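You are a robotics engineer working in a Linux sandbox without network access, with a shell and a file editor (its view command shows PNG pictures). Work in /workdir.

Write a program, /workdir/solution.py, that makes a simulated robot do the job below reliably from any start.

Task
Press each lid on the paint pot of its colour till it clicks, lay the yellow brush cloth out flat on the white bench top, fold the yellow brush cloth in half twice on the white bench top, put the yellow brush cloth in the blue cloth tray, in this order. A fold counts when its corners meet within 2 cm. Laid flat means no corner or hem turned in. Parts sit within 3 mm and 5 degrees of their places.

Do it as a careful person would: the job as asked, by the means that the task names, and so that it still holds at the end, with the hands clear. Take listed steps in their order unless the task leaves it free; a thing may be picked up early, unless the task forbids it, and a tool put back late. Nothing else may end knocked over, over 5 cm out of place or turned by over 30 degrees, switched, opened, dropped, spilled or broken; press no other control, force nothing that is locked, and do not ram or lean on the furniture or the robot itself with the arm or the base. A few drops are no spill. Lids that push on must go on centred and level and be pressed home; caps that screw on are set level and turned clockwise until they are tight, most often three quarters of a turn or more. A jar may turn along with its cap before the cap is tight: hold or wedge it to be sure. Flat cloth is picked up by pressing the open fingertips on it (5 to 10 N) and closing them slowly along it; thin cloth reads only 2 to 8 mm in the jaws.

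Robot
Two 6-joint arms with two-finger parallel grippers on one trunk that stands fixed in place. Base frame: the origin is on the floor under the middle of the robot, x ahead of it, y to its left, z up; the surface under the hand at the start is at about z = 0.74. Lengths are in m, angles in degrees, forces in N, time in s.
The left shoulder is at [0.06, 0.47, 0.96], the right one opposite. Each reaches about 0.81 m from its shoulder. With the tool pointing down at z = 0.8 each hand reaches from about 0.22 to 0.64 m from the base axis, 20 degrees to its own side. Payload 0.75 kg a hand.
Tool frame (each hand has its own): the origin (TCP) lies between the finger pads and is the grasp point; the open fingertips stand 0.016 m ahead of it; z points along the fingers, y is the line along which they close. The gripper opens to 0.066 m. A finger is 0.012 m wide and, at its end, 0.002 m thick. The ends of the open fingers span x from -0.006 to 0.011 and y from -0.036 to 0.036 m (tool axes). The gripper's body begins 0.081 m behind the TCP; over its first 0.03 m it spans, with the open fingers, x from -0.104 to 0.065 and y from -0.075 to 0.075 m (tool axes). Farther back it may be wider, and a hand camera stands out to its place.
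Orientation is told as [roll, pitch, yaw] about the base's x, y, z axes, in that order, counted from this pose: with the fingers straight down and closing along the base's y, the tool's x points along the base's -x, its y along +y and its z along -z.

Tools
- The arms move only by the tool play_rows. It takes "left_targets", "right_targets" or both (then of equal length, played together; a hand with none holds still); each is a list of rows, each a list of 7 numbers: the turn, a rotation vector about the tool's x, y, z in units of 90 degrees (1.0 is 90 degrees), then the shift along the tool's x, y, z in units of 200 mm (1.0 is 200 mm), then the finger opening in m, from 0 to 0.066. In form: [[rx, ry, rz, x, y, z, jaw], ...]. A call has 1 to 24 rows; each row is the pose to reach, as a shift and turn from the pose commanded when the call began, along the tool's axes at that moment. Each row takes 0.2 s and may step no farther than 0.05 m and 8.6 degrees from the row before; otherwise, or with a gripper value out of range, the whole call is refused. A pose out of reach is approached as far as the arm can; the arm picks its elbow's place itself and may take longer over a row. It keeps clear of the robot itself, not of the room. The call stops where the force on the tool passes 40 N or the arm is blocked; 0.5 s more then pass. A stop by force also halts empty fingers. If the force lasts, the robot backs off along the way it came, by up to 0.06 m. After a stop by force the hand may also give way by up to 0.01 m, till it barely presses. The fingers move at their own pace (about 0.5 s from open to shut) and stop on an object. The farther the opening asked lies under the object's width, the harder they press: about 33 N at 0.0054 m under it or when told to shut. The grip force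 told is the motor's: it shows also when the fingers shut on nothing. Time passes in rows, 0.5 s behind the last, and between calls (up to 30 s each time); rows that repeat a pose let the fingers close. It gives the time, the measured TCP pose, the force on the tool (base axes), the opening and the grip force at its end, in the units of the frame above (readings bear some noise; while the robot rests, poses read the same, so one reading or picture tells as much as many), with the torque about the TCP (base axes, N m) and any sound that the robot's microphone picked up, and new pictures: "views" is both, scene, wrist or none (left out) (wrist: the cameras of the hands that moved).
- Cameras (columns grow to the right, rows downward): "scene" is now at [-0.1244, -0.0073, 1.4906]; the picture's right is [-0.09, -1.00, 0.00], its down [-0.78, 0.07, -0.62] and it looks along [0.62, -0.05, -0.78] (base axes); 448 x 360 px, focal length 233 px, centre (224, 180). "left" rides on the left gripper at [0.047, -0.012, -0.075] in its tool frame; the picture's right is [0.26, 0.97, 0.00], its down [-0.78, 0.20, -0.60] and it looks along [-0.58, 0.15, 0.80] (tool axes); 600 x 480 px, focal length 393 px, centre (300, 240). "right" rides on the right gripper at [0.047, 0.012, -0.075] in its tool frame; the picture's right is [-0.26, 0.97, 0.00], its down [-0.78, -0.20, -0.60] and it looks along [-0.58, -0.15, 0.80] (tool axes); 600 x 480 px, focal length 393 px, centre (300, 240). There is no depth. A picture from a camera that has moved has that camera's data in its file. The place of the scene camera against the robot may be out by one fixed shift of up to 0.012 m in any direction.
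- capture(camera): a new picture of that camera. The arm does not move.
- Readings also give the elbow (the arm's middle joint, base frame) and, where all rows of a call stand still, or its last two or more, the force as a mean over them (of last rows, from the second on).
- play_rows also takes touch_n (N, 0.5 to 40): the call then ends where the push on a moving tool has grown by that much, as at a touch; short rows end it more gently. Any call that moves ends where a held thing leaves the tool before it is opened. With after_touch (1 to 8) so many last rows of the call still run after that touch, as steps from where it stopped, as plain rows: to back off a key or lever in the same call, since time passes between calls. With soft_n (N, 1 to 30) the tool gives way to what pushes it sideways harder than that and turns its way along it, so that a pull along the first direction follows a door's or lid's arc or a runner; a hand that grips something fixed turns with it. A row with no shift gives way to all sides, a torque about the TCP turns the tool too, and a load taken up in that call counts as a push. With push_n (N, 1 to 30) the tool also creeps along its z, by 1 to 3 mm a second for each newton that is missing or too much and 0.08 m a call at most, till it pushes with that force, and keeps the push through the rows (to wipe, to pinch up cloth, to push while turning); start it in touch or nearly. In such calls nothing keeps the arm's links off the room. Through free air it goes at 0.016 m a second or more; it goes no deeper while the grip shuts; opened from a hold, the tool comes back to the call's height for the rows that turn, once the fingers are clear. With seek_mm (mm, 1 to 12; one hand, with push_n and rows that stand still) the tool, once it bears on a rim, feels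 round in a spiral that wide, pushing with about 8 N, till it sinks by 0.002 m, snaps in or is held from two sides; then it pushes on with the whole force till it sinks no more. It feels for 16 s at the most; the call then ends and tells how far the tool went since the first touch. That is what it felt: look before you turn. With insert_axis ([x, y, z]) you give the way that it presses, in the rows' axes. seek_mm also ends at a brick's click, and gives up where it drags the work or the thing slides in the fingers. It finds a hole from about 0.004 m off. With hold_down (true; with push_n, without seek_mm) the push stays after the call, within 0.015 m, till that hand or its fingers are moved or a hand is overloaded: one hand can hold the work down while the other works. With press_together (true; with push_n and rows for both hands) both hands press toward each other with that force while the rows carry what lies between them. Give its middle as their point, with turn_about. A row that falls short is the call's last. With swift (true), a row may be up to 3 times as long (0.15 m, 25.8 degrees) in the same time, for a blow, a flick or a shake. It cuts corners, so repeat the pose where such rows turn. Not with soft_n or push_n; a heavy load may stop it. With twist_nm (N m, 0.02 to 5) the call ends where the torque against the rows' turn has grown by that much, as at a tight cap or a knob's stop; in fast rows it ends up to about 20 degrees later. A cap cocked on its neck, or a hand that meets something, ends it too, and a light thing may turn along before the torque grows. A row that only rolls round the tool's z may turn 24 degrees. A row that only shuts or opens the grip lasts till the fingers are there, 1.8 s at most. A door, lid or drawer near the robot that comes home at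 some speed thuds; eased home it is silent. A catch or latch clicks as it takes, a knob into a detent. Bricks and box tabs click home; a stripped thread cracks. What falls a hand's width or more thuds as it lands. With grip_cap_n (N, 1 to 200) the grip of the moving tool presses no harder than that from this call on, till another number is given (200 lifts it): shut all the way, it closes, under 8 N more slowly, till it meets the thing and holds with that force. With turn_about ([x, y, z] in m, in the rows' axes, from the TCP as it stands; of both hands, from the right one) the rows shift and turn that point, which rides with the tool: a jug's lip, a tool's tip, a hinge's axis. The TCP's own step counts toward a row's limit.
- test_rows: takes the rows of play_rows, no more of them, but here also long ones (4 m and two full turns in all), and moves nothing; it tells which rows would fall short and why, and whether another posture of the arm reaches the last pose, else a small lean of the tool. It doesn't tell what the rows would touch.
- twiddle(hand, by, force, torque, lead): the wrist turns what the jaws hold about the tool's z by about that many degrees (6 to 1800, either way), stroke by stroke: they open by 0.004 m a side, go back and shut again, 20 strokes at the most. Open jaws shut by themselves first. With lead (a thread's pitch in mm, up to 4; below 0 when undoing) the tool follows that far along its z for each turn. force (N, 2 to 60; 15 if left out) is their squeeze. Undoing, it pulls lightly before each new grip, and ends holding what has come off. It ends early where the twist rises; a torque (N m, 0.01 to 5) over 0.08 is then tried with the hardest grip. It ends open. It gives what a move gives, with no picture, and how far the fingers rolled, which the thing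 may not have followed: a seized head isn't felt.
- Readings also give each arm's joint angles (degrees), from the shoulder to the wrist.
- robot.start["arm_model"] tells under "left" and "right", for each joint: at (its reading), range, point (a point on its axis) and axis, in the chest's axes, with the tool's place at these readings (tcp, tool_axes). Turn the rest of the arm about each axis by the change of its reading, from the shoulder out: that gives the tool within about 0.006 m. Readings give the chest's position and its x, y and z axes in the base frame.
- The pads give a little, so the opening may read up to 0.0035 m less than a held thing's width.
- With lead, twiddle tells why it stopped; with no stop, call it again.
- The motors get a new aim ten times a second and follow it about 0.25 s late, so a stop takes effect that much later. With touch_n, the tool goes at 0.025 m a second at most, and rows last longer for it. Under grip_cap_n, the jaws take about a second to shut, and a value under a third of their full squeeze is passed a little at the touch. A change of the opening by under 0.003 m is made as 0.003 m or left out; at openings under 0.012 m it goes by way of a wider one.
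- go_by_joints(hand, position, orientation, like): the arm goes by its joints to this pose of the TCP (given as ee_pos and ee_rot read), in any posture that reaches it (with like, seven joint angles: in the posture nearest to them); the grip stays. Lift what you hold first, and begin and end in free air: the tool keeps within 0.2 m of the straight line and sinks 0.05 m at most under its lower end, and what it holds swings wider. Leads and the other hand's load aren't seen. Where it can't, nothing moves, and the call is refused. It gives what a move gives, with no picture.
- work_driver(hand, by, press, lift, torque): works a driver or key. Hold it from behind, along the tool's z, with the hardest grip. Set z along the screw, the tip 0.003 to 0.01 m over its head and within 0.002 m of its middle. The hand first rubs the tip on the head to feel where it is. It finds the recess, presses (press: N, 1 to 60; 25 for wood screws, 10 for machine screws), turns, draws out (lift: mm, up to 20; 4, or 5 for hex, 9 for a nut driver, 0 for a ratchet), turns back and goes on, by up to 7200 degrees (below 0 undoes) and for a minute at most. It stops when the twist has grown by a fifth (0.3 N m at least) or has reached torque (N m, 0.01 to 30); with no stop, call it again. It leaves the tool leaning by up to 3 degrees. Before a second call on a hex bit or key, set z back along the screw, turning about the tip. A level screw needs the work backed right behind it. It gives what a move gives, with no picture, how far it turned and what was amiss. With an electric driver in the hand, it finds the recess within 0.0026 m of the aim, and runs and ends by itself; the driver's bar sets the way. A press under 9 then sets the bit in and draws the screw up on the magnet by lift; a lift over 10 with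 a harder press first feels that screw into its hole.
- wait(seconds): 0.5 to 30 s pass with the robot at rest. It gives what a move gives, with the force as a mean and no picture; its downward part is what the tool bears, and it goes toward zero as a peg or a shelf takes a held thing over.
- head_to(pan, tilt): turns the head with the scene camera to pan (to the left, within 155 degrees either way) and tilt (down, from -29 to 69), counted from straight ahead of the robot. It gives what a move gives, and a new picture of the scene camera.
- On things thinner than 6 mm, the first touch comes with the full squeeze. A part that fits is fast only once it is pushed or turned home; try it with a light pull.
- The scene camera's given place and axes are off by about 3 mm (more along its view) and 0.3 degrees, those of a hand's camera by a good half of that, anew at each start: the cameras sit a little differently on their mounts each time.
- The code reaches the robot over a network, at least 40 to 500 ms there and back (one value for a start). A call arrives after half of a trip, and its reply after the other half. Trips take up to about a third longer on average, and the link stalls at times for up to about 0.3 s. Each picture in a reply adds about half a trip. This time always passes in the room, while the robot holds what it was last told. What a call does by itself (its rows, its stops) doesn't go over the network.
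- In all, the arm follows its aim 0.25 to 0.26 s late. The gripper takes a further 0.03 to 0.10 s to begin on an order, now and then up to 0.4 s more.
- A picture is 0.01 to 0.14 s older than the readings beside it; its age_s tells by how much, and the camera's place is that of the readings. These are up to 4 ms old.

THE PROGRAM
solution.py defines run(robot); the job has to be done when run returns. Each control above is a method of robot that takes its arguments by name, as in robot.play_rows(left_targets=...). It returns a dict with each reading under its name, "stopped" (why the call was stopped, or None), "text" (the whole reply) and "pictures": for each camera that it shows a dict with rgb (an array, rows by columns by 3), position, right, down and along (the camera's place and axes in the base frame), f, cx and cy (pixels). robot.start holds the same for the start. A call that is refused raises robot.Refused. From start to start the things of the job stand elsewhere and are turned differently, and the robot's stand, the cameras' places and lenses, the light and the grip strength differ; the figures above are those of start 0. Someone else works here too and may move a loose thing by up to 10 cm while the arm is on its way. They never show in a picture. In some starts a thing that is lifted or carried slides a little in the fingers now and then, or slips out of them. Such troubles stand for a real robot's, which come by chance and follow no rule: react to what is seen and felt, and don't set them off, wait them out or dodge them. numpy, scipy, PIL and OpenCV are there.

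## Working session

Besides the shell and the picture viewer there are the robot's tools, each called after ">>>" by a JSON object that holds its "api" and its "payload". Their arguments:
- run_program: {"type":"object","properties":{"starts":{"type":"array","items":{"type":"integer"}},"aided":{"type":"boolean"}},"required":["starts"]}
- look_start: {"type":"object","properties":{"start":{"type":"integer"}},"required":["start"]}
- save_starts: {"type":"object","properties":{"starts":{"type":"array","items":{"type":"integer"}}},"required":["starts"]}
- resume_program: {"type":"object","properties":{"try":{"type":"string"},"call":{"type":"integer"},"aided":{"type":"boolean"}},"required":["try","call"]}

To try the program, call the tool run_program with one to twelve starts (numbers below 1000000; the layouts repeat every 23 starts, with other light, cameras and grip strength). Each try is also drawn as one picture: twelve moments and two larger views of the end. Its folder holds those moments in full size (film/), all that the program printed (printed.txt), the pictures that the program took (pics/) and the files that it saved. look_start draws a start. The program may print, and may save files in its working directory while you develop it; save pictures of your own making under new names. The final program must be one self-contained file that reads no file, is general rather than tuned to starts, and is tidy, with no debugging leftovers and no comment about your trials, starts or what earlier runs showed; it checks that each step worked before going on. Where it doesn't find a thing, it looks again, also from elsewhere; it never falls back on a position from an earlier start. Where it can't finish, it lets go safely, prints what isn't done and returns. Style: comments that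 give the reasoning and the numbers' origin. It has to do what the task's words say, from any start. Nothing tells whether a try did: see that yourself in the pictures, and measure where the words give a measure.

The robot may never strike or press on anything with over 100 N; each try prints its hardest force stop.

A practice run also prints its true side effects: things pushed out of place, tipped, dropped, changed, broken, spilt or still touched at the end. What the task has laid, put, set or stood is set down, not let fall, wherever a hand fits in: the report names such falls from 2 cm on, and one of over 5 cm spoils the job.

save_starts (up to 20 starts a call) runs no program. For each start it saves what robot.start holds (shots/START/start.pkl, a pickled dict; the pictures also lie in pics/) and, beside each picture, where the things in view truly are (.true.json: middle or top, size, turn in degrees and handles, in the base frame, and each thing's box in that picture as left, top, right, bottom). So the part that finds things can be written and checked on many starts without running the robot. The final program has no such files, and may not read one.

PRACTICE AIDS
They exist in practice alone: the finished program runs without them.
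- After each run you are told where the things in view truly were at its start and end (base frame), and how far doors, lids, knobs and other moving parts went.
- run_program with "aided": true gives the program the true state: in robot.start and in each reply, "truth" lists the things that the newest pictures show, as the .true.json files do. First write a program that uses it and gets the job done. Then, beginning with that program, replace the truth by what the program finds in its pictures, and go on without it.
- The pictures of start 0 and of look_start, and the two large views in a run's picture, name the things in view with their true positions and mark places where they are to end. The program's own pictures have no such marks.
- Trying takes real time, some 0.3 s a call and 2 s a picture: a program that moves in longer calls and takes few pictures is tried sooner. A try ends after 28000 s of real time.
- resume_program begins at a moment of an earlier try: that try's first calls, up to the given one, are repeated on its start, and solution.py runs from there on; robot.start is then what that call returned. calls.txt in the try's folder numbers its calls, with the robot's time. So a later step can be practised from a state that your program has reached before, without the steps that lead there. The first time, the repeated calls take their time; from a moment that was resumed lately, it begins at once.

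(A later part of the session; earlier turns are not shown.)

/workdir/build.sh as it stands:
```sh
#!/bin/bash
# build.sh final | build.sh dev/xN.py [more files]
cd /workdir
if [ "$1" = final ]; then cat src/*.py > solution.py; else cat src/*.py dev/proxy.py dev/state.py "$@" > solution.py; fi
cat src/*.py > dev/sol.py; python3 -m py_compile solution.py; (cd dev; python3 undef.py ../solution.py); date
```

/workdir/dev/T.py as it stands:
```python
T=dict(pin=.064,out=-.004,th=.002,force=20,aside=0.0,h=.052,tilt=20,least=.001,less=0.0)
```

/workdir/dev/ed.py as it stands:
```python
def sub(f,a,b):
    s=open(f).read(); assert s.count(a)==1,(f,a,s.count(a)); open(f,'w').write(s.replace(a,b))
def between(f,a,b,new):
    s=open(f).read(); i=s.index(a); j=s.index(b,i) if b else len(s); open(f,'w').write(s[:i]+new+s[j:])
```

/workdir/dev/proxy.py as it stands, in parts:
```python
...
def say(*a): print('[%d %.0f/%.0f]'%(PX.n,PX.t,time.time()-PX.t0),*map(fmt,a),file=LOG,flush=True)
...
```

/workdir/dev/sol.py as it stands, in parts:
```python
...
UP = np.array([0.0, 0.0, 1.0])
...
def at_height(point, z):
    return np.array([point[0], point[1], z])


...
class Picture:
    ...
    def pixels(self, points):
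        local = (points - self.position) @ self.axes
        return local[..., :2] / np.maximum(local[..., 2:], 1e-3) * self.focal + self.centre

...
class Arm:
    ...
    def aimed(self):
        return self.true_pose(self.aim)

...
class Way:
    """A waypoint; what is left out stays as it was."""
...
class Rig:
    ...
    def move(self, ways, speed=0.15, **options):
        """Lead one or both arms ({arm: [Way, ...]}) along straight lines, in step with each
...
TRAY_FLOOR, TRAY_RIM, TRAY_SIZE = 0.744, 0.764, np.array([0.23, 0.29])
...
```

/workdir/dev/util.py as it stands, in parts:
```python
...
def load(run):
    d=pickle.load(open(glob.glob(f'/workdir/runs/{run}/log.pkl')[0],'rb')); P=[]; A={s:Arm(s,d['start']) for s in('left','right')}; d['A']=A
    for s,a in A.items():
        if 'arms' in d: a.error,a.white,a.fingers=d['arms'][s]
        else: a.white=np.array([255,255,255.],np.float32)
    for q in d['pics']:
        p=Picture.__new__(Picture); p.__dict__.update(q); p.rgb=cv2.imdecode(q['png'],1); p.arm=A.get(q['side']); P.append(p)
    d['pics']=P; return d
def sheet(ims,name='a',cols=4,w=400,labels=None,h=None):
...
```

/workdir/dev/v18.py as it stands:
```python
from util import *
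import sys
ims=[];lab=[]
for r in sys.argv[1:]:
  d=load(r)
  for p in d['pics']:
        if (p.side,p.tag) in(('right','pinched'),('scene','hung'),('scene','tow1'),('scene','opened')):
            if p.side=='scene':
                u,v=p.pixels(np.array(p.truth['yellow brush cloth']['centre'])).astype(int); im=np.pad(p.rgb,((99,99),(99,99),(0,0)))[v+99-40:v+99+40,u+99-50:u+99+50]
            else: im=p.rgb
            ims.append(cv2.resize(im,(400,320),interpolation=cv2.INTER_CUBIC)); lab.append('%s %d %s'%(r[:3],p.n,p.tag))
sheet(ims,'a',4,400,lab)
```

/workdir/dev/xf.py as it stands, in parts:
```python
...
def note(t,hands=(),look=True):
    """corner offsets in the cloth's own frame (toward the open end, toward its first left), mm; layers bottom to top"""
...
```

```bash
cd /workdir && RE="HUNG|VARIANT|F1 fold|F2 (fold|turn|put)|SETBACK|INTRAY|Error|REFUSED" N=120 dev/sm 053 0 1 2 5 6 9 11 12 14 15 16 22
```

```text
== 0
103 215s HUNG roll 0 min 286 med 290 bot 284 dx -20 w [1.6, 2.2]
132 279s VARIANT 0
171 345s F1 fold_first L [4 2] R [ 3 11] z [1 7 1 1] max 11/11 base 292 open 0.51 top 0.755
217 433s F2 fold_second [3 3] [-6 21] [-12 15] z [ 1 3 13 19] max 22/26 at [ 564 -111] open 0.26 top 0.763
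237 472s F2 turn_to_tray [3 3] [-6 21] [-13 16] z [ 1 3 13 18] max 22/27 at [365 -49] open 0.26 top 0.762
274 539s F2 put_in_tray [ 35 -24] [ 16 -72] [-69 -27] z [38 39 20 5] max 104/109 at [ 310 -299] open 0.27 top 0.783
274 539s INTRAY [155 243] yaw 6 inside -0.043 seams 895
372 751s HUNG roll 0 min 264 med 269 bot 276 dx -2 w [1.9, 2.2]
402 816s VARIANT 0
442 884s F1 fold_first L [ 5 -9] R [15 47] z [ 1 13 1 1] max 50/50 base 297 open 0.48 top 0.768
442 884s SETBACK the corners of a fold don't meet check_fold<passes<_run_code<_run_module_as_main
442 884s SETBACK bad fold 1 _run_code<_run_module_as_main
531 1077s HUNG roll 0 min 283 med 287 bot 286 dx 38 w [1.9, 2.4]
560 1141s VARIANT 0
597 1204s F1 fold_first L [-2 2] R [-2 3] z [ 3 10 14 1] max 4/13 base 292 open 0.51 top 0.755
643 1292s F2 fold_second [-1 1] [0 3] [ 2 -6] z [ 1 3 5 16] max 9/16 at [ 560 -108] open 0.27 top 0.763
663 1332s F2 turn_to_tray [-2 1] [-1 3] [ 1 -6] z [ 1 3 5 17] max 9/17 at [347 -50] open 0.26 top 0.764
== 1
125 287s HUNG roll 0 min 272 med 278 bot 283 dx 20 w [1.6, 2.3]
156 355s VARIANT 1
195 423s F1 fold_first L [-2 10] R [ 2 10] z [ 3 10 4 3] max 10/12 base 290 open 0.51 top 0.753
239 509s F2 fold_second [0 8] [-2 3] [-1 -3] z [ 1 3 15 13] max 11/15 at [ 575 -109] open 0.27 top 0.76
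259 549s F2 turn_to_tray [1 8] [-1 4] [-2 -2] z [ 1 3 13 11] max 10/13 at [359 -57] open 0.26 top 0.76
294 615s F2 put_in_tray [-2 7] [-6 8] [-16 4] z [ 5 6 14 12] max 16/18 at [ 382 -331] open 0.24 top 0.775
294 615s INTRAY [147 195] yaw -8 inside 0.019 seams 115
394 836s HUNG roll 0 min 269 med 272 bot 289 dx 1 w [1.6, 2.1]
425 904s VARIANT 1
462 969s F1 fold_first L [-1 5] R [ 0 12] z [ 4 10 10 1] max 12/15 base 296 open 0.51 top 0.755
510 1063s F2 fold_second [-3 5] [-3 8] [-5 -8] z [ 2 3 7 20] max 16/21 at [ 586 -114] open 0.27 top 0.762
531 1105s F2 turn_to_tray [-2 5] [-3 8] [-5 -6] z [ 2 3 7 18] max 14/19 at [357 -52] open 0.27 top 0.759
568 1174s F2 put_in_tray [-3 8] [-5 10] [-14 1] z [ 7 7 14 22] max 15/21 at [ 391 -329] open 0.24 top 0.784
568 1174s INTRAY [148 192] yaw -10 inside 0.002 seams 106
== 2
86 180s HUNG roll 0 min 295 med 297 bot 289 dx 0 w [1.6, 2.4]
127 265s VARIANT 2
165 328s F1 fold_first L [5 1] R [-2 7] z [ 1 9 11 1] max 7/12 base 292 open 0.51 top 0.753
182 368s SETBACK stopped in row 5 (right hand): the force on the tool passed its limit at 40 N (the readings are from af
212 414s F2 fold_second [5 2] [-5 40] [-4 31] z [1 3 1 3] max 40/40 at [ 554 -110] open 0.28 top 0.762
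212 414s SETBACK the corners of a fold don't meet check_fold<passes<_run_code<_run_module_as_main
235 456s F2 turn_to_tray [5 2] [-4 40] [-2 32] z [1 3 1 3] max 40/40 at [381 -46] open 0.29 top 0.758
271 520s F2 put_in_tray [0 5] [-7 43] [-23 47] z [5 6 5 8] max 53/53 at [ 363 -345] open 0.26 top 0.777
271 520s INTRAY [161 188] yaw 7 inside 0.018 seams 88
374 728s SETBACK the cloth isn't in the fingers still_held<shake<pull_open<pull_open<hold_up
459 903s SETBACK the cloth isn't in the fingers still_held<shake<lay_flaps<hold_short_side<hold_open
556 1122s HUNG roll 0 min 272 med 281 bot 288 dx -37 w [2.4, 2.4]
586 1187s VARIANT 2
627 1254s F1 fold_first L [-1 9] R [ 2 14] z [ 7 10 12 2] max 14/17 base 295 open 0.52 top 0.758
643 1292s SETBACK stopped in row 4 (right hand): the force on the tool passed its limit at 40 N (the readings are from a
== 5
105 236s HUNG roll 0 min 259 med 266 bot 286 dx -1 w [1.9, 2.2]
133 300s VARIANT 5
172 369s F1 fold_first L [3 0] R [1 8] z [ 1 8 20 2] max 8/20 base 295 open 0.52 top 0.76
217 459s F2 fold_second [1 2] [-1 8] [-7 1] z [ 1 4 5 20] max 9/20 at [ 569 -112] open 0.26 top 0.761
240 504s F2 turn_to_tray [2 3] [-1 9] [-7 3] z [ 1 4 5 20] max 9/20 at [356 -52] open 0.26 top 0.76
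276 574s F2 put_in_tray [ 5 -5] [-18 12] [-91 44] z [22 10 17 8] max 108/108 at [ 391 -269] open 0.2 top 0.793
276 574s INTRAY [ 98 236] yaw 9 inside -0.044 seams 769
337 706s SETBACK an arm couldn't follow its path play<move<jolt<hold_diagonal<hold_open
376 796s HUNG roll 0 min 182 med 196 bot 129 dx -33 w [1.9, 3]
383 812s HUNG roll 90 min 264 med 273 bot 286 dx -19 w [2.2, 3]
413 880s VARIANT 5
452 950s F1 fold_first L [ 7 -5] R [-8 11] z [ 1 7 21 1] max 14/24 base 296 open 0.51 top 0.761
500 1046s F2 fold_second [ 4 -3] [ 0 10] [4 1] z [ 1 4 3 10] max 14/14 at [ 570 -110] open 0.26 top 0.765
523 1092s F2 turn_to_tray [ 4 -3] [ 0 11] [4 1] z [ 1 5 3 12] max 14/14 at [360 -53] open 0.27 top 0.765
559 1161s F2 put_in_tray [ 0 -1] [-17 21] [-29 24] z [ 5 13 5 15] max 38/39 at [ 395 -319] open 0.24 top 0.786
559 1161s INTRAY [150 198] yaw -10 inside 0.005 seams 124
618 1284s SETBACK an arm couldn't follow its path play<move<jolt<hold_diagonal<hold_open
== 6
157 310s HUNG roll 0 min 280 med 284 bot 294 dx 0 w [2.2, 2.4]
199 397s VARIANT 6
239 465s F1 fold_first L [1 1] R [3 5] z [1 3 8 1] max 6/9 base 294 open 0.53 top 0.753
285 553s F2 fold_second [1 2] [-1 9] [-3 -1] z [ 1 2 10 10] max 10/13 at [ 570 -114] open 0.27 top 0.765
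307 595s F2 turn_to_tray [0 1] [-2 9] [-4 -1] z [ 1 2 10 11] max 10/13 at [363 -50] open 0.27 top 0.764
342 664s F2 put_in_tray [-29 17] [-32 26] [-53 17] z [ 6 5 10 13] max 56/56 at [ 381 -320] open 0.25 top 0.777
342 664s INTRAY [146 200] yaw -6 inside 0.014 seams 626
455 908s HUNG roll 0 min 249 med 251 bot 257 dx -22 w [1.8, 1.6]
462 924s HUNG roll 90 min 226 med 232 bot 265 dx -71 w [1.8, 1.6]
468 936s HUNG roll 180 min 193 med 202 bot 167 dx -88 w [1.8, 1.8]
476 957s HUNG roll -60 min 243 med 251 bot 266 dx 27 w [1.8, 1.8]
578 1189s HUNG roll 0 min 39 med 64 bot 235 dx 39 w [1, 3.2]
== 9
104 201s HUNG roll 0 min 263 med 272 bot 293 dx 37 w [1.9, 1.8]
133 262s VARIANT 9
175 326s F1 fold_first L [-10 9] R [ 6 20] z [1 8 2 1] max 21/21 base 294 open 0.52 top 0.757
221 408s F2 fold_second [-10 11] [1 3] [-6 2] z [1 4 4 6] max 15/15 at [ 574 -105] open 0.26 top 0.763
242 445s F2 turn_to_tray [-11 11] [1 4] [-5 6] z [1 4 5 6] max 16/16 at [375 -45] open 0.26 top 0.761
278 510s F2 put_in_tray [-25 19] [-34 24] [-40 27] z [ 5 10 8 8] max 49/49 at [ 377 -315] open 0.25 top 0.777
278 510s INTRAY [145 210] yaw 1 inside 0.011 seams 338
398 748s HUNG roll 0 min 263 med 278 bot 295 dx 21 w [1.8, 2.2]
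443 838s VARIANT 9
484 906s F1 fold_first L [-6 0] R [0 5] z [ 1 16 10 3] max 6/16 base 292 open 0.5 top 0.756
530 987s F2 fold_second [-3 0] [-6 5] [-3 -4] z [ 1 8 13 11] max 9/14 at [ 577 -110] open 0.26 top 0.766
553 1027s F2 turn_to_tray [-3 0] [-6 4] [-4 -4] z [ 1 9 12 11] max 8/13 at [362 -46] open 0.26 top 0.766
591 1090s F2 put_in_tray [-5 2] [-8 8] [-24 2] z [ 5 11 12 13] max 24/25 at [ 358 -343] open 0.24 top 0.777
591 1090s INTRAY [145 190] yaw 2 inside 0.035 seams 486
== 11
155 298s HUNG roll 0 min 214 med 225 bot 164 dx 17 w [1.7, 2.4]
162 312s HUNG roll 90 min 242 med 247 bot 263 dx 71 w [1.7, 2.4]
170 328s HUNG roll 180 min 264 med 267 bot 291 dx 37 w [1.7, 2.4]
211 415s VARIANT 11
251 480s F1 fold_first L [7 3] R [ 1 12] z [ 1 11 17 1] max 12/20 base 294 open 0.51 top 0.757
296 565s F2 fold_second [8 3] [10 -1] [ -73 -130] z [ 1 2 6 10] max 157/157 at [ 572 -106] open 0.27 top 0.775
296 565s SETBACK the corners of a fold don't meet check_fold<passes<_run_code<_run_module_as_main
296 565s SETBACK bad fold 2 _run_code<_run_module_as_main
383 749s HUNG roll 0 min 262 med 267 bot 290 dx -32 w [1.7, 2.4]
418 824s VARIANT 11
458 890s F1 fold_first L [0 0] R [-5 11] z [ 1 14 22 1] max 12/24 base 295 open 0.51 top 0.762
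501 970s F2 fold_second [3 1] [1 4] [ 3 -6] z [ 1 3 3 18] max 10/18 at [ 573 -114] open 0.27 top 0.761
522 1010s F2 turn_to_tray [3 2] [1 4] [ 2 -5] z [ 1 3 3 18] max 9/18 at [353 -51] open 0.27 top 0.761
558 1075s F2 put_in_tray [-25 22] [-28 25] [-32 23] z [ 5 5 5 19] max 39/42 at [ 369 -325] open 0.24 top 0.777
558 1075s INTRAY [150 197] yaw 0 inside 0.016 seams 240
== 12
139 272s HUNG roll 0 min 267 med 271 bot 279 dx 21 w [1.5, 2.9]
170 342s VARIANT 12
210 415s F1 fold_first L [ 7 -3] R [-5 3] z [ 1 10 12 4] max 8/12 base 290 open 0.51 top 0.757
258 511s F2 fold_second [ 8 -3] [-4 20] [-3 12] z [1 1 5 6] max 25/26 at [ 575 -101] open 0.27 top 0.762
281 558s F2 turn_to_tray [ 7 -1] [-5 21] [-3 15] z [1 2 4 6] max 25/25 at [378 -46] open 0.26 top 0.762
317 628s F2 put_in_tray [-7 5] [-57 105] [-57 101] z [44 48 11 15] max 119/124 at [ 446 -301] open 0.25 top 0.788
317 628s INTRAY [156 211] yaw 3 inside 0.008 seams 393
453 931s HUNG roll 0 min 272 med 275 bot 290 dx -32 w [1.8, 2.2]
483 1000s VARIANT 12
523 1072s F1 fold_first L [5 2] R [ 9 12] z [ 4 8 18 7] max 15/19 base 298 open 0.51 top 0.758
572 1170s F2 fold_second [4 5] [7 5] [-3 -1] z [1 3 5 7] max 12/12 at [ 578 -104] open 0.27 top 0.759
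592 1211s F2 turn_to_tray [3 4] [6 5] [-4 0] z [1 3 4 7] max 11/12 at [365 -48] open 0.27 top 0.759
642 1301s F2 put_in_tray [-4 8] [-47 17] [-110 -9] z [30 28 34 14] max 111/112 at [ 457 -262] open 0.29 top 0.774
642 1301s INTRAY [163 220] yaw -45 inside -0.046 seams 507
729 1481s SETBACK the cloth hangs too low take_tail<take_tail<hold_diagonal<hold_open<spread
== 14
105 243s HUNG roll 0 min 276 med 277 bot 290 dx -35 w [1.7, 2.2]
139 321s VARIANT 14
177 389s F1 fold_first L [ 10 -11] R [-4 1] z [ 1 12 11 2] max 15/18 base 296 open 0.51 top 0.758
223 480s F2 fold_second [ 8 -5] [-16 31] [-4 26] z [ 1 2 15 14] max 44/45 at [ 576 -106] open 0.25 top 0.768
223 480s SETBACK the corners of a fold don't meet check_fold<passes<_run_code<_run_module_as_main
243 521s F2 turn_to_tray [ 7 -5] [-17 35] [-4 30] z [1 4 5 1] max 47/47 at [374 -49] open 0.26 top 0.764
278 593s F2 put_in_tray [-7 7] [-12 142] [-39 164] z [34 42 7 9] max 169/171 at [ 459 -302] open 0.27 top 0.785
278 593s INTRAY [174 205] yaw 17 inside 0.002 seams 890
401 870s HUNG roll 0 min 273 med 280 bot 276 dx 4 w [1.7, 2.2]
429 934s VARIANT 14
469 1005s F1 fold_first L [1 6] R [-3 9] z [ 9 12 5 1] max 9/10 base 290 open 0.5 top 0.755
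517 1100s F2 fold_second [1 4] [-1 6] [2 1] z [ 3 6 14 12] max 6/13 at [ 567 -113] open 0.27 top 0.759
537 1140s F2 turn_to_tray [0 5] [-2 7] [1 2] z [ 3 6 14 13] max 7/13 at [357 -47] open 0.27 top 0.759
572 1212s F2 put_in_tray [0 4] [-7 8] [-8 5] z [ 7 9 18 18] max 11/15 at [ 382 -328] open 0.24 top 0.785
572 1212s INTRAY [147 192] yaw -9 inside 0.002 seams 4
== 15
85 165s HUNG roll 0 min 273 med 276 bot 291 dx -14 w [1.6, 2.1]
130 255s VARIANT 15
165 308s F1 fold_first L [3 4] R [-4 10] z [ 1 11 15 2] max 11/17 base 293 open 0.52 top 0.757
208 384s F2 fold_second [5 4] [5 8] [ 5 -2] z [ 1 4 7 15] max 10/15 at [ 573 -100] open 0.27 top 0.763
228 419s F2 turn_to_tray [5 4] [4 8] [ 4 -1] z [ 1 3 6 13] max 9/13 at [353 -45] open 0.27 top 0.763
263 476s F2 put_in_tray [-16 15] [-19 21] [-22 17] z [ 5 6 8 13] max 28/29 at [ 357 -325] open 0.24 top 0.775
263 476s INTRAY [146 199] yaw 3 inside 0.026 seams 384
397 732s HUNG roll 0 min 268 med 275 bot 290 dx -38 w [1.8, 2.3]
427 792s VARIANT 15
466 851s F1 fold_first L [2 4] R [-2 5] z [ 1 10 12 1] max 5/12 base 292 open 0.51 top 0.755
511 929s F2 fold_second [3 4] [ 2 10] [3 2] z [1 3 4 7] max 10/10 at [ 570 -106] open 0.27 top 0.762
534 969s F2 turn_to_tray [2 3] [1 9] [2 1] z [1 3 4 7] max 9/10 at [353 -44] open 0.27 top 0.761
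569 1026s F2 put_in_tray [-8 16] [-18 24] [-29 28] z [ 5 5 18 27] max 40/46 at [ 328 -348] open 0.25 top 0.775
569 1026s INTRAY [144 204] yaw 20 inside 0.011 seams 258
670 1217s HUNG roll 0 min 69 med 196 bot 216 dx -61 w [1.6, 2.6]
677 1231s HUNG roll 90 min 176 med 251 bot 274 dx 20 w [1.8, 2.6]
684 1245s HUNG roll 180 min 246 med 259 bot 288 dx -19 w [1.8, 2.6]
693 1265s HUNG roll -60 min 85 med 163 bot 111 dx -5 w [1.6, 2.6]
== 16
84 177s HUNG roll 0 min 279 med 283 bot 286 dx -2 w [1.1, 2.3]
118 254s VARIANT 16
155 319s F1 fold_first L [3 2] R [-5 5] z [ 1 10 4 1] max 7/10 base 290 open 0.51 top 0.754
197 402s F2 fold_second [4 3] [-3 4] [ 5 -4] z [ 1 3 14 9] max 11/14 at [ 574 -111] open 0.26 top 0.758
218 444s F2 turn_to_tray [4 2] [-3 4] [ 3 -4] z [ 1 3 13 9] max 10/13 at [367 -51] open 0.27 top 0.758
253 509s F2 put_in_tray [3 2] [-16 10] [-11 5] z [ 5 7 16 15] max 21/23 at [ 400 -327] open 0.23 top 0.785
253 509s INTRAY [147 190] yaw -11 inside -0.000 seams 6
420 883s HUNG roll 0 min 254 med 266 bot 287 dx -11 w [2.3, 2.3]
449 948s VARIANT 16
488 1015s F1 fold_first L [1 7] R [-2 8] z [ 6 11 17 1] max 8/18 base 290 open 0.51 top 0.757
535 1106s F2 fold_second [2 6] [5 8] [5 1] z [ 1 3 3 12] max 9/12 at [ 576 -105] open 0.27 top 0.76
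557 1149s F2 turn_to_tray [1 7] [4 8] [5 1] z [ 1 3 3 12] max 9/12 at [370 -54] open 0.27 top 0.759
593 1221s F2 put_in_tray [-47 52] [-45 56] [-59 63] z [10 5 5 15] max 86/86 at [ 381 -316] open 0.26 top 0.78
593 1221s INTRAY [152 217] yaw 9 inside 0.010 seams 1224
== 22
139 297s HUNG roll 0 min 270 med 280 bot 284 dx 3 w [1.7, 2.3]
183 394s HUNG roll 0 min 284 med 288 bot 279 dx -18 w [2, 2]
215 459s SETBACK the cloth doesn't lie flat spread<_run_code<_run_module_as_main
301 638s HUNG roll 0 min 261 med 287 bot 285 dx 34 w [1.7, 1.7]
330 699s VARIANT 22
367 757s F1 fold_first L [ 8 -8] R [5 0] z [ 1 1 17 2] max 11/16 base 296 open 0.5 top 0.762
416 844s F2 fold_second [ 8 -4] [14 8] [4 0] z [1 1 1 9] max 16/16 at [ 578 -106] open 0.26 top 0.764
437 882s F2 turn_to_tray [ 7 -4] [13 7] [3 0] z [ 1 1 9 13] max 15/17 at [363 -59] open 0.26 top 0.763
473 944s F2 put_in_tray [2 1] [ -4 -23] [-75 -36] z [30 29 23 7] max 86/88 at [ 335 -285] open 0.25 top 0.783
473 944s INTRAY [139 227] yaw 5 inside -0.021 seams 1630
573 1145s HUNG roll 0 min 280 med 284 bot 291 dx 3 w [1.7, 2.6]
614 1226s VARIANT 22
651 1284s F1 fold_first L [-8 0] R [-26 26] z [ 6 5 14 1] max 37/39 base 292 open 0.51 top 0.76
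651 1284s SETBACK the corners of a fold don't meet check_fold<passes<_run_code<_run_module_as_main
651 1284s SETBACK bad fold 1 _run_code<_run_module_as_main
```

```bash
cd /workdir
for s in 0 1 2 5 6 9 11 12 14 15 16 22; do RE="F2 (turn_to|put)|PINCH take_edge|moved" N=100 dev/sm 053 $s | awk -v s=$s '/turn_to/{on=1;l=s" "$1} on&&/PINCH/{l=l" w"$5$6} on&&/moved/{$1=$2="";l=l $0} /put_in/{on=0; $1=$2=$3=$4=""; print l" =>"$0}' | cut -c1-150; done
cd dev && cat > v19.py <<'E'
from util import *
import sys,glob
ims=[];lab=[]
def ortho(p,c,z,H=.17,n=316):
    g=np.linspace(H,-H,n); X,Y=np.meshgrid(c[0]+g,c[1]+g,indexing='ij'); P=np.dstack([X,Y,np.full_like(X,z)])
    im=cv2.remap(p.rgb,p.pixels(P).astype(np.float32),None,cv2.INTER_CUBIC)
    return im
for s in sys.argv[2:]:
    d=load('%s_start%s'%(sys.argv[1],s)); P=d['pics']
    for k in [i for i,p in enumerate(P) if p.tag=='abovetray']:
        p=[p for p in P[:k] if p.tag=='tray' and p.side=='right'][-2]
        c=p.truth['yellow brush cloth']['centre']; ims.append(ortho(p,c,.752)); lab.append('%s %d'%(s,p.n))
sheet(ims,'a',6,316,lab)
E
python3 v19.py 053 0 1 2 5 6 9 11 12 14 15 16 22
```

```text
0 237 w[8.9]  moved [2 8] [3 8] [2 8] [3 6] =>    [ 35 -24] [ 16 -72] [-69 -27] z [38 39 20 5] max 104/109 at [ 310 -299] open
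1 259 w[3.7]  moved [-1 2] [-1 2] [-2 2] [-2 -3] =>    [-2 7] [-6 8] [-16 4] z [ 5 6 14 12] max 16/18 at [ 382 -331] open 0.24 top
1 531 w[3.7]  moved [-2 5] [-3 6] [-2 6] [-6 2] =>    [-3 8] [-5 10] [-14 1] z [ 7 7 14 22] max 15/21 at [ 391 -329] open 0.24 to
2 235 w[8]  moved [-8 5] [-8 5] [-8 3] [-13 -5] =>    [0 5] [-7 43] [-23 47] z [5 6 5 8] max 53/53 at [ 363 -345] open 0.26 top 0.
5 240 w[9.6]  moved [20 19] [21 19] [21 21] [15 11] =>    [ 5 -5] [-18 12] [-91 44] z [22 10 17 8] max 108/108 at [ 391 -269] open 0.2
5 523 w[3]  moved [-1 12] [-2 12] [-1 11] [-5 2] =>    [ 0 -1] [-17 21] [-29 24] z [ 5 13 5 15] max 38/39 at [ 395 -319] open 0.24
6 307 w[3.4]  moved [4 6] [4 6] [4 6] [ 0 -11] =>    [-29 17] [-32 26] [-53 17] z [ 6 5 10 13] max 56/56 at [ 381 -320] open 0.25
9 242 w[5.2]  moved [-5 1] [-5 1] [-5 1] [-4 0] =>    [-25 19] [-34 24] [-40 27] z [ 5 10 8 8] max 49/49 at [ 377 -315] open 0.25
9 553 w[8.4]  moved [5 7] [4 7] [3 7] [ 4 -4] =>    [-5 2] [-8 8] [-24 2] z [ 5 11 12 13] max 24/25 at [ 358 -343] open 0.24 to
11 522 w[4.4]  moved [-13 -2] [-13 -3] [-14 -3] [-13 -1] =>    [-25 22] [-28 25] [-32 23] z [ 5 5 5 19] max 39/42 at [ 369 -325] open 0.24
12 281 w[10.3]  moved [-4 -3] [-4 -3] [-4 -4] [-3 -4] =>    [-7 5] [-57 105] [-57 101] z [44 48 11 15] max 119/124 at [ 446 -301] open 0
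12 592 w[10.1]  moved [ 7 11] [ 7 12] [ 8 12] [9 5] =>    [-4 8] [-47 17] [-110 -9] z [30 28 34 14] max 111/112 at [ 457 -262] open 0
14 243 w[2.2]  moved [-12 0] [-12 1] [-13 1] [-12 -5] =>    [-7 7] [-12 142] [-39 164] z [34 42 7 9] max 169/171 at [ 459 -302] open 0.2
14 537 w[4.2]  moved [7 7] [7 8] [7 8] [7 7] =>    [0 4] [-7 8] [-8 5] z [ 7 9 18 18] max 11/15 at [ 382 -328] open 0.24 top 0
15 228 w[3.9]  moved [-17 -7] [-17 -8] [-17 -7] [-18 -6] =>    [-16 15] [-19 21] [-22 17] z [ 5 6 8 13] max 28/29 at [ 357 -325] open 0.24
15 534 w[3.9]  moved [-10 -6] [-11 -7] [-10 -7] [-10 -7] =>    [-8 16] [-18 24] [-29 28] z [ 5 5 18 27] max 40/46 at [ 328 -348] open 0.25
16 218 w[4.2]  moved [4 5] [3 5] [3 5] [4 5] =>    [3 2] [-16 10] [-11 5] z [ 5 7 16 15] max 21/23 at [ 400 -327] open 0.23 top
16 557 w[3.8]  moved [-20 -13] [-20 -14] [-21 -14] [-21 -14] =>    [-47 52] [-45 56] [-59 63] z [10 5 5 15] max 86/86 at [ 381 -316] open 0.26
22 437 w[9.9]  moved [ 0 -1] [0 0] [0 1] [ 1 -2] =>    [2 1] [ -4 -23] [-75 -36] z [30 29 23 7] max 86/88 at [ 335 -285] open 0.25
```

View /workdir/dev/a.png

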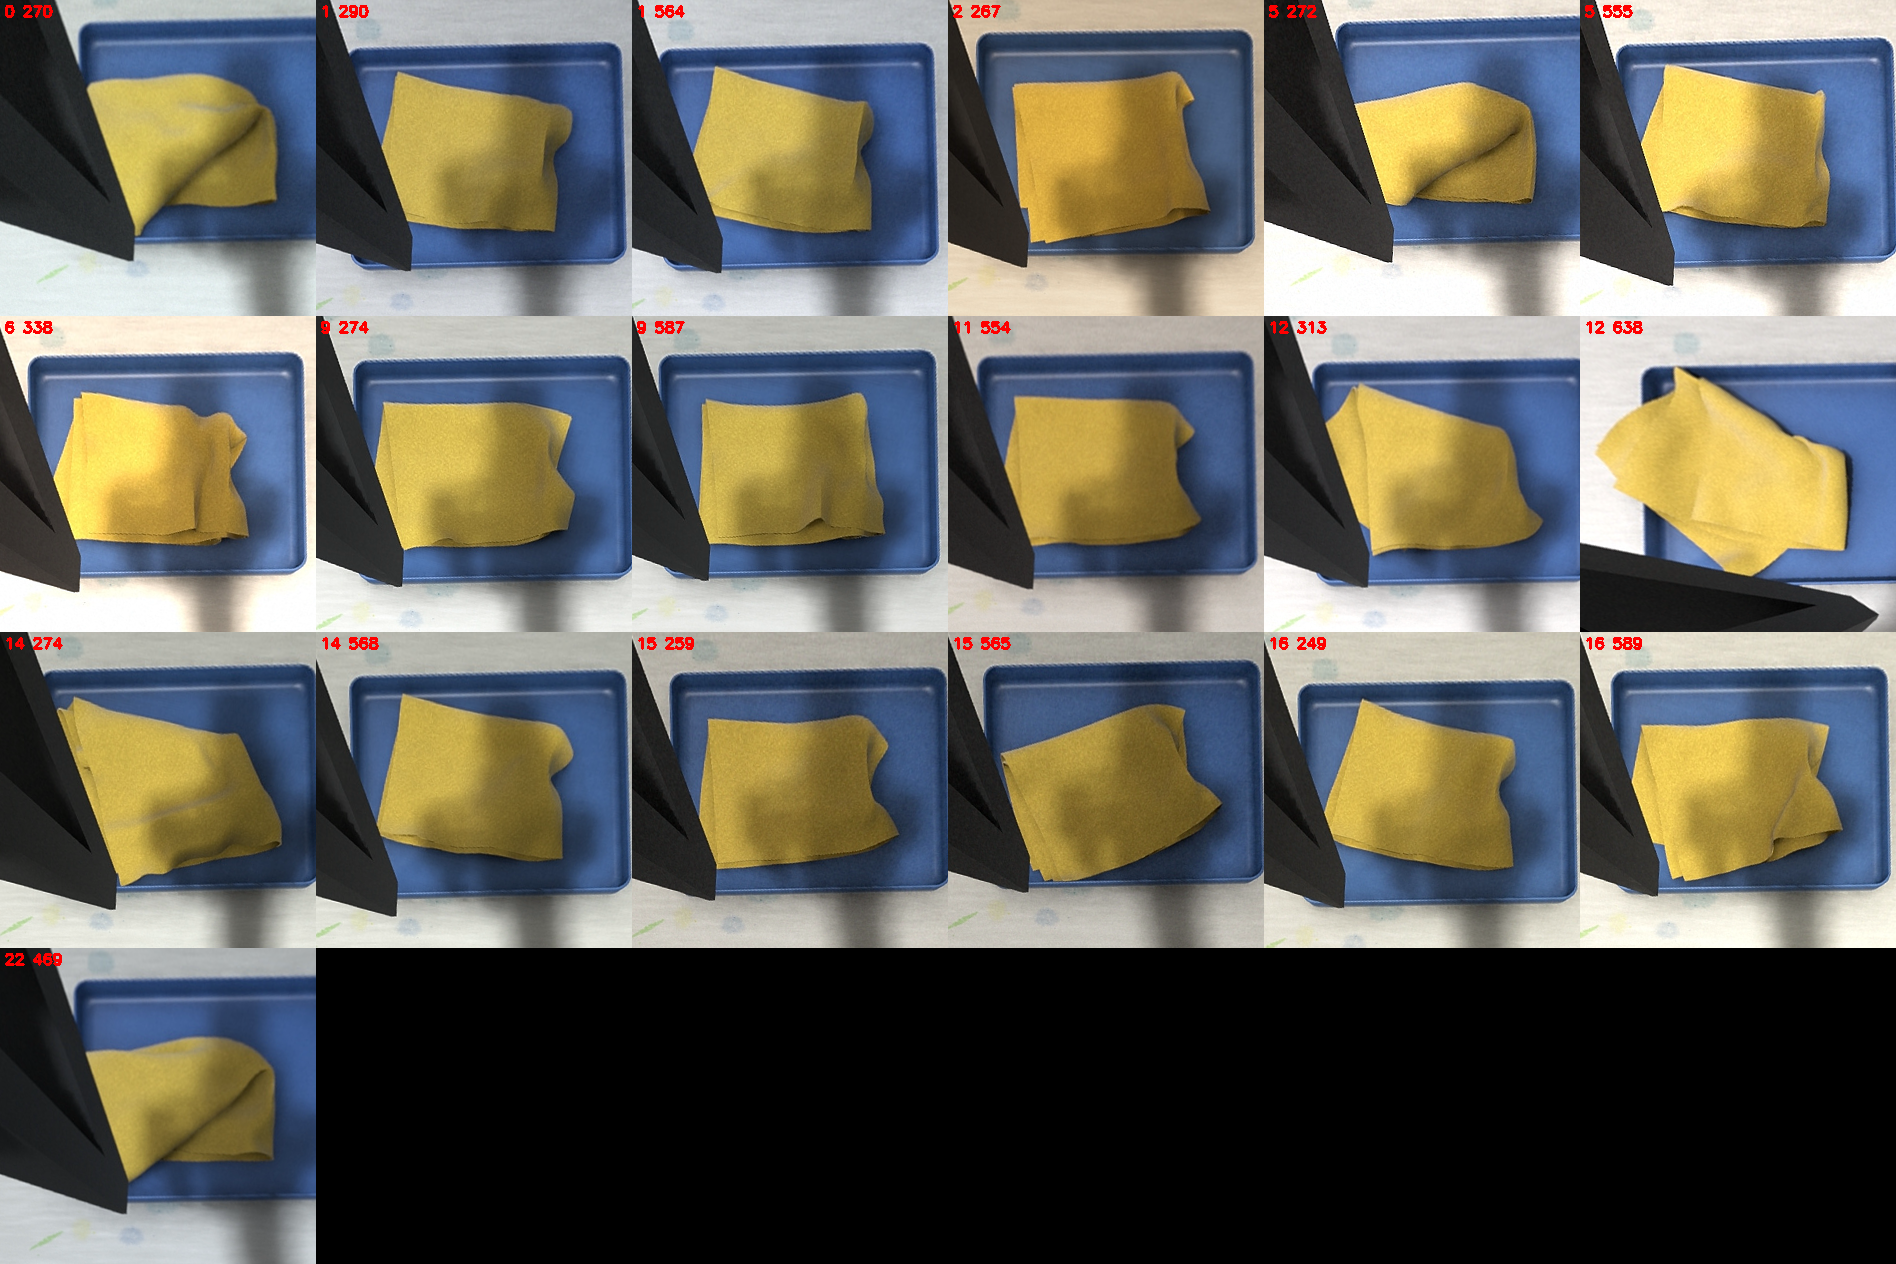

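```bash
cd /workdir && python3 - <<'E'
import sys; sys.path.insert(0,'dev')
from ed import *
between('dev/x31.py',"    rig.move({arm:[Way(at_height(rim-.05*way,h),ax)","    rig.move({arm:[Way(arm.aimed[0]+.008*way,jaw=.03)",'''    rig.move({arm:[Way(at_height(rim-.05*way,h),ax),Way(at_height(rim+.015*way,h)),Way(at_height(rim+.05*way,TRAY_FLOOR+.01),axes)]},speed=.06); note('hung')
    rig.move({arm:[Way(at_height(rim+.05*way,TRAY_FLOOR+.003)),Way(push=-T['press']*UP),Way(at_height(rim+.12*way,TRAY_FLOOR+.003))]},speed=.06); note('tow1')
    rig.move({arm:[Way(at_height(end,TRAY_FLOOR+.003)),Way(push=0*UP)]},speed=.06); note('tow2'); say(round(arm.width*1000,1),'tray',PX.truth['cloth tray']['top'])
''')
E
echo "T=dict(pin=.05,th=.0036,force=20,aside=.018,h=.026,tilt=20,least=.001,less=0.01,press=5)" > dev/T.py && ./build.sh dev/trace.py dev/cache.py dev/xe.py dev/xf.py dev/x31.py dev/T.py | grep -v long
```

```text
unused: ['JOB', 'builtins', 'layout', 'os', 'quick_calibrate', 'tag', 'truth_line']
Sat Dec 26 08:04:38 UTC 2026
```

>>> {"api": "resume_program", "payload": {"try": "045_start0", "call": 225, "aided": true}}

```text
start 0: the program ran to its end; ended at 480 s after 24 calls; force stops 0; side effects: none; picture: runs/054_start0/film.png
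truly, at the start (base frame, m): paint pot strip middle [0.441, 0.382, 0.765], turned -73.0 degrees; blue pot lid middle [0.354, 0.2, 0.754], turned 95.0 degrees; green pot lid middle [0.365, 0.109, 0.754], turned -119.0 degrees; red pot lid middle [0.316, 0.373, 0.751], turned 53.0 degrees; black pot lid middle [0.347, 0.267, 0.754], turned 95.0 degrees; yellow brush cloth middle [0.495, -0.048, 0.763], its own corners [[0.417, -0.129, 0.741], [0.49, -0.067, 0.741], [0.587, 0.026, 0.747], [0.415, -0.086, 0.757]], 22% lying open; white bench top top [0.6, -0.23, 0.74], turned -90.0 degrees; cloth tray top [0.457, -0.447, 0.744], turned -116.0 degrees; paint pot board middle [0.395, 0.238, 0.744], turned -85.0 degrees
truly, at the end (base frame, m): paint pot strip middle [0.441, 0.382, 0.765], turned -73.0 degrees; blue pot lid middle [0.354, 0.2, 0.754], turned 95.0 degrees; green pot lid middle [0.365, 0.109, 0.754], turned -119.0 degrees; red pot lid middle [0.316, 0.373, 0.751], turned 53.0 degrees; black pot lid middle [0.347, 0.267, 0.754], turned 95.0 degrees; yellow brush cloth middle [0.429, -0.459, 0.75], its own corners [[0.388, -0.352, 0.754], [0.401, -0.339, 0.747], [0.405, -0.341, 0.745], [0.412, -0.342, 0.745]], 25% lying open; white bench top top [0.6, -0.23, 0.74], turned -90.0 degrees; cloth tray top [0.443, -0.474, 0.744], turned -115.0 degrees; blue cloth tray middle [0.443, -0.474, 0.752], turned -115.0 degrees; paint pot board middle [0.395, 0.238, 0.744], turned -85.0 degrees
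```

```bash
cd /workdir && RE="F2|PINCH|moved|pin|Error|SETB|rim|tray" N=170 dev/sm 054 0; cd dev; python3 v18.py 054_start0
```

```text
== 0
234 446s F2 begin [-1 13] [-1 6] [ 4 11] z [ 1 2 3 14] max 13/17 at [ 521 -132] open 0.27 top 0.76
234 446s {'pin': 0.05, 'th': 0.0036, 'force': 20, 'aside': 0.018, 'h': 0.026, 'tilt': 20, 'least': 0.001, 'less': 0.01, 'press': 5}
239 464s PINCH edge [3]
241 464s F2 pinched [-2 14] [-3 6] [-1 7] z [ 1 2 3 12] max 15/15 at [ 512 -137] open 0.22 top 0.792
241 464s moved [-9 -5] [-9 -3] [-10 -4] [-15 -6]
241 464s to rim 81
243 469s F2 hung [-5 7] [-3 6] [-10 -3] z [ 1 4 3 12] max 12/15 at [ 450 -244] open 0.21 top 0.796
245 472s F2 tow1 [-11 -3] [-6 -1] [-19 -10] z [ 1 5 3 27] max 21/33 at [ 426 -303] open 0.21 top 0.793
247 475s F2 tow2 [-12 -1] [-7 -2] [-20 -20] z [ 5 7 5 13] max 28/29 at [ 410 -344] open 0.22 top 0.795
247 475s 3 tray [0.443, -0.474, 0.744]
249 479s F2 opened [-11 -2] [-7 -2] [-18 -19] z [ 5 7 5 14] max 26/28 at [ 412 -342] open 0.25 top 0.777
```

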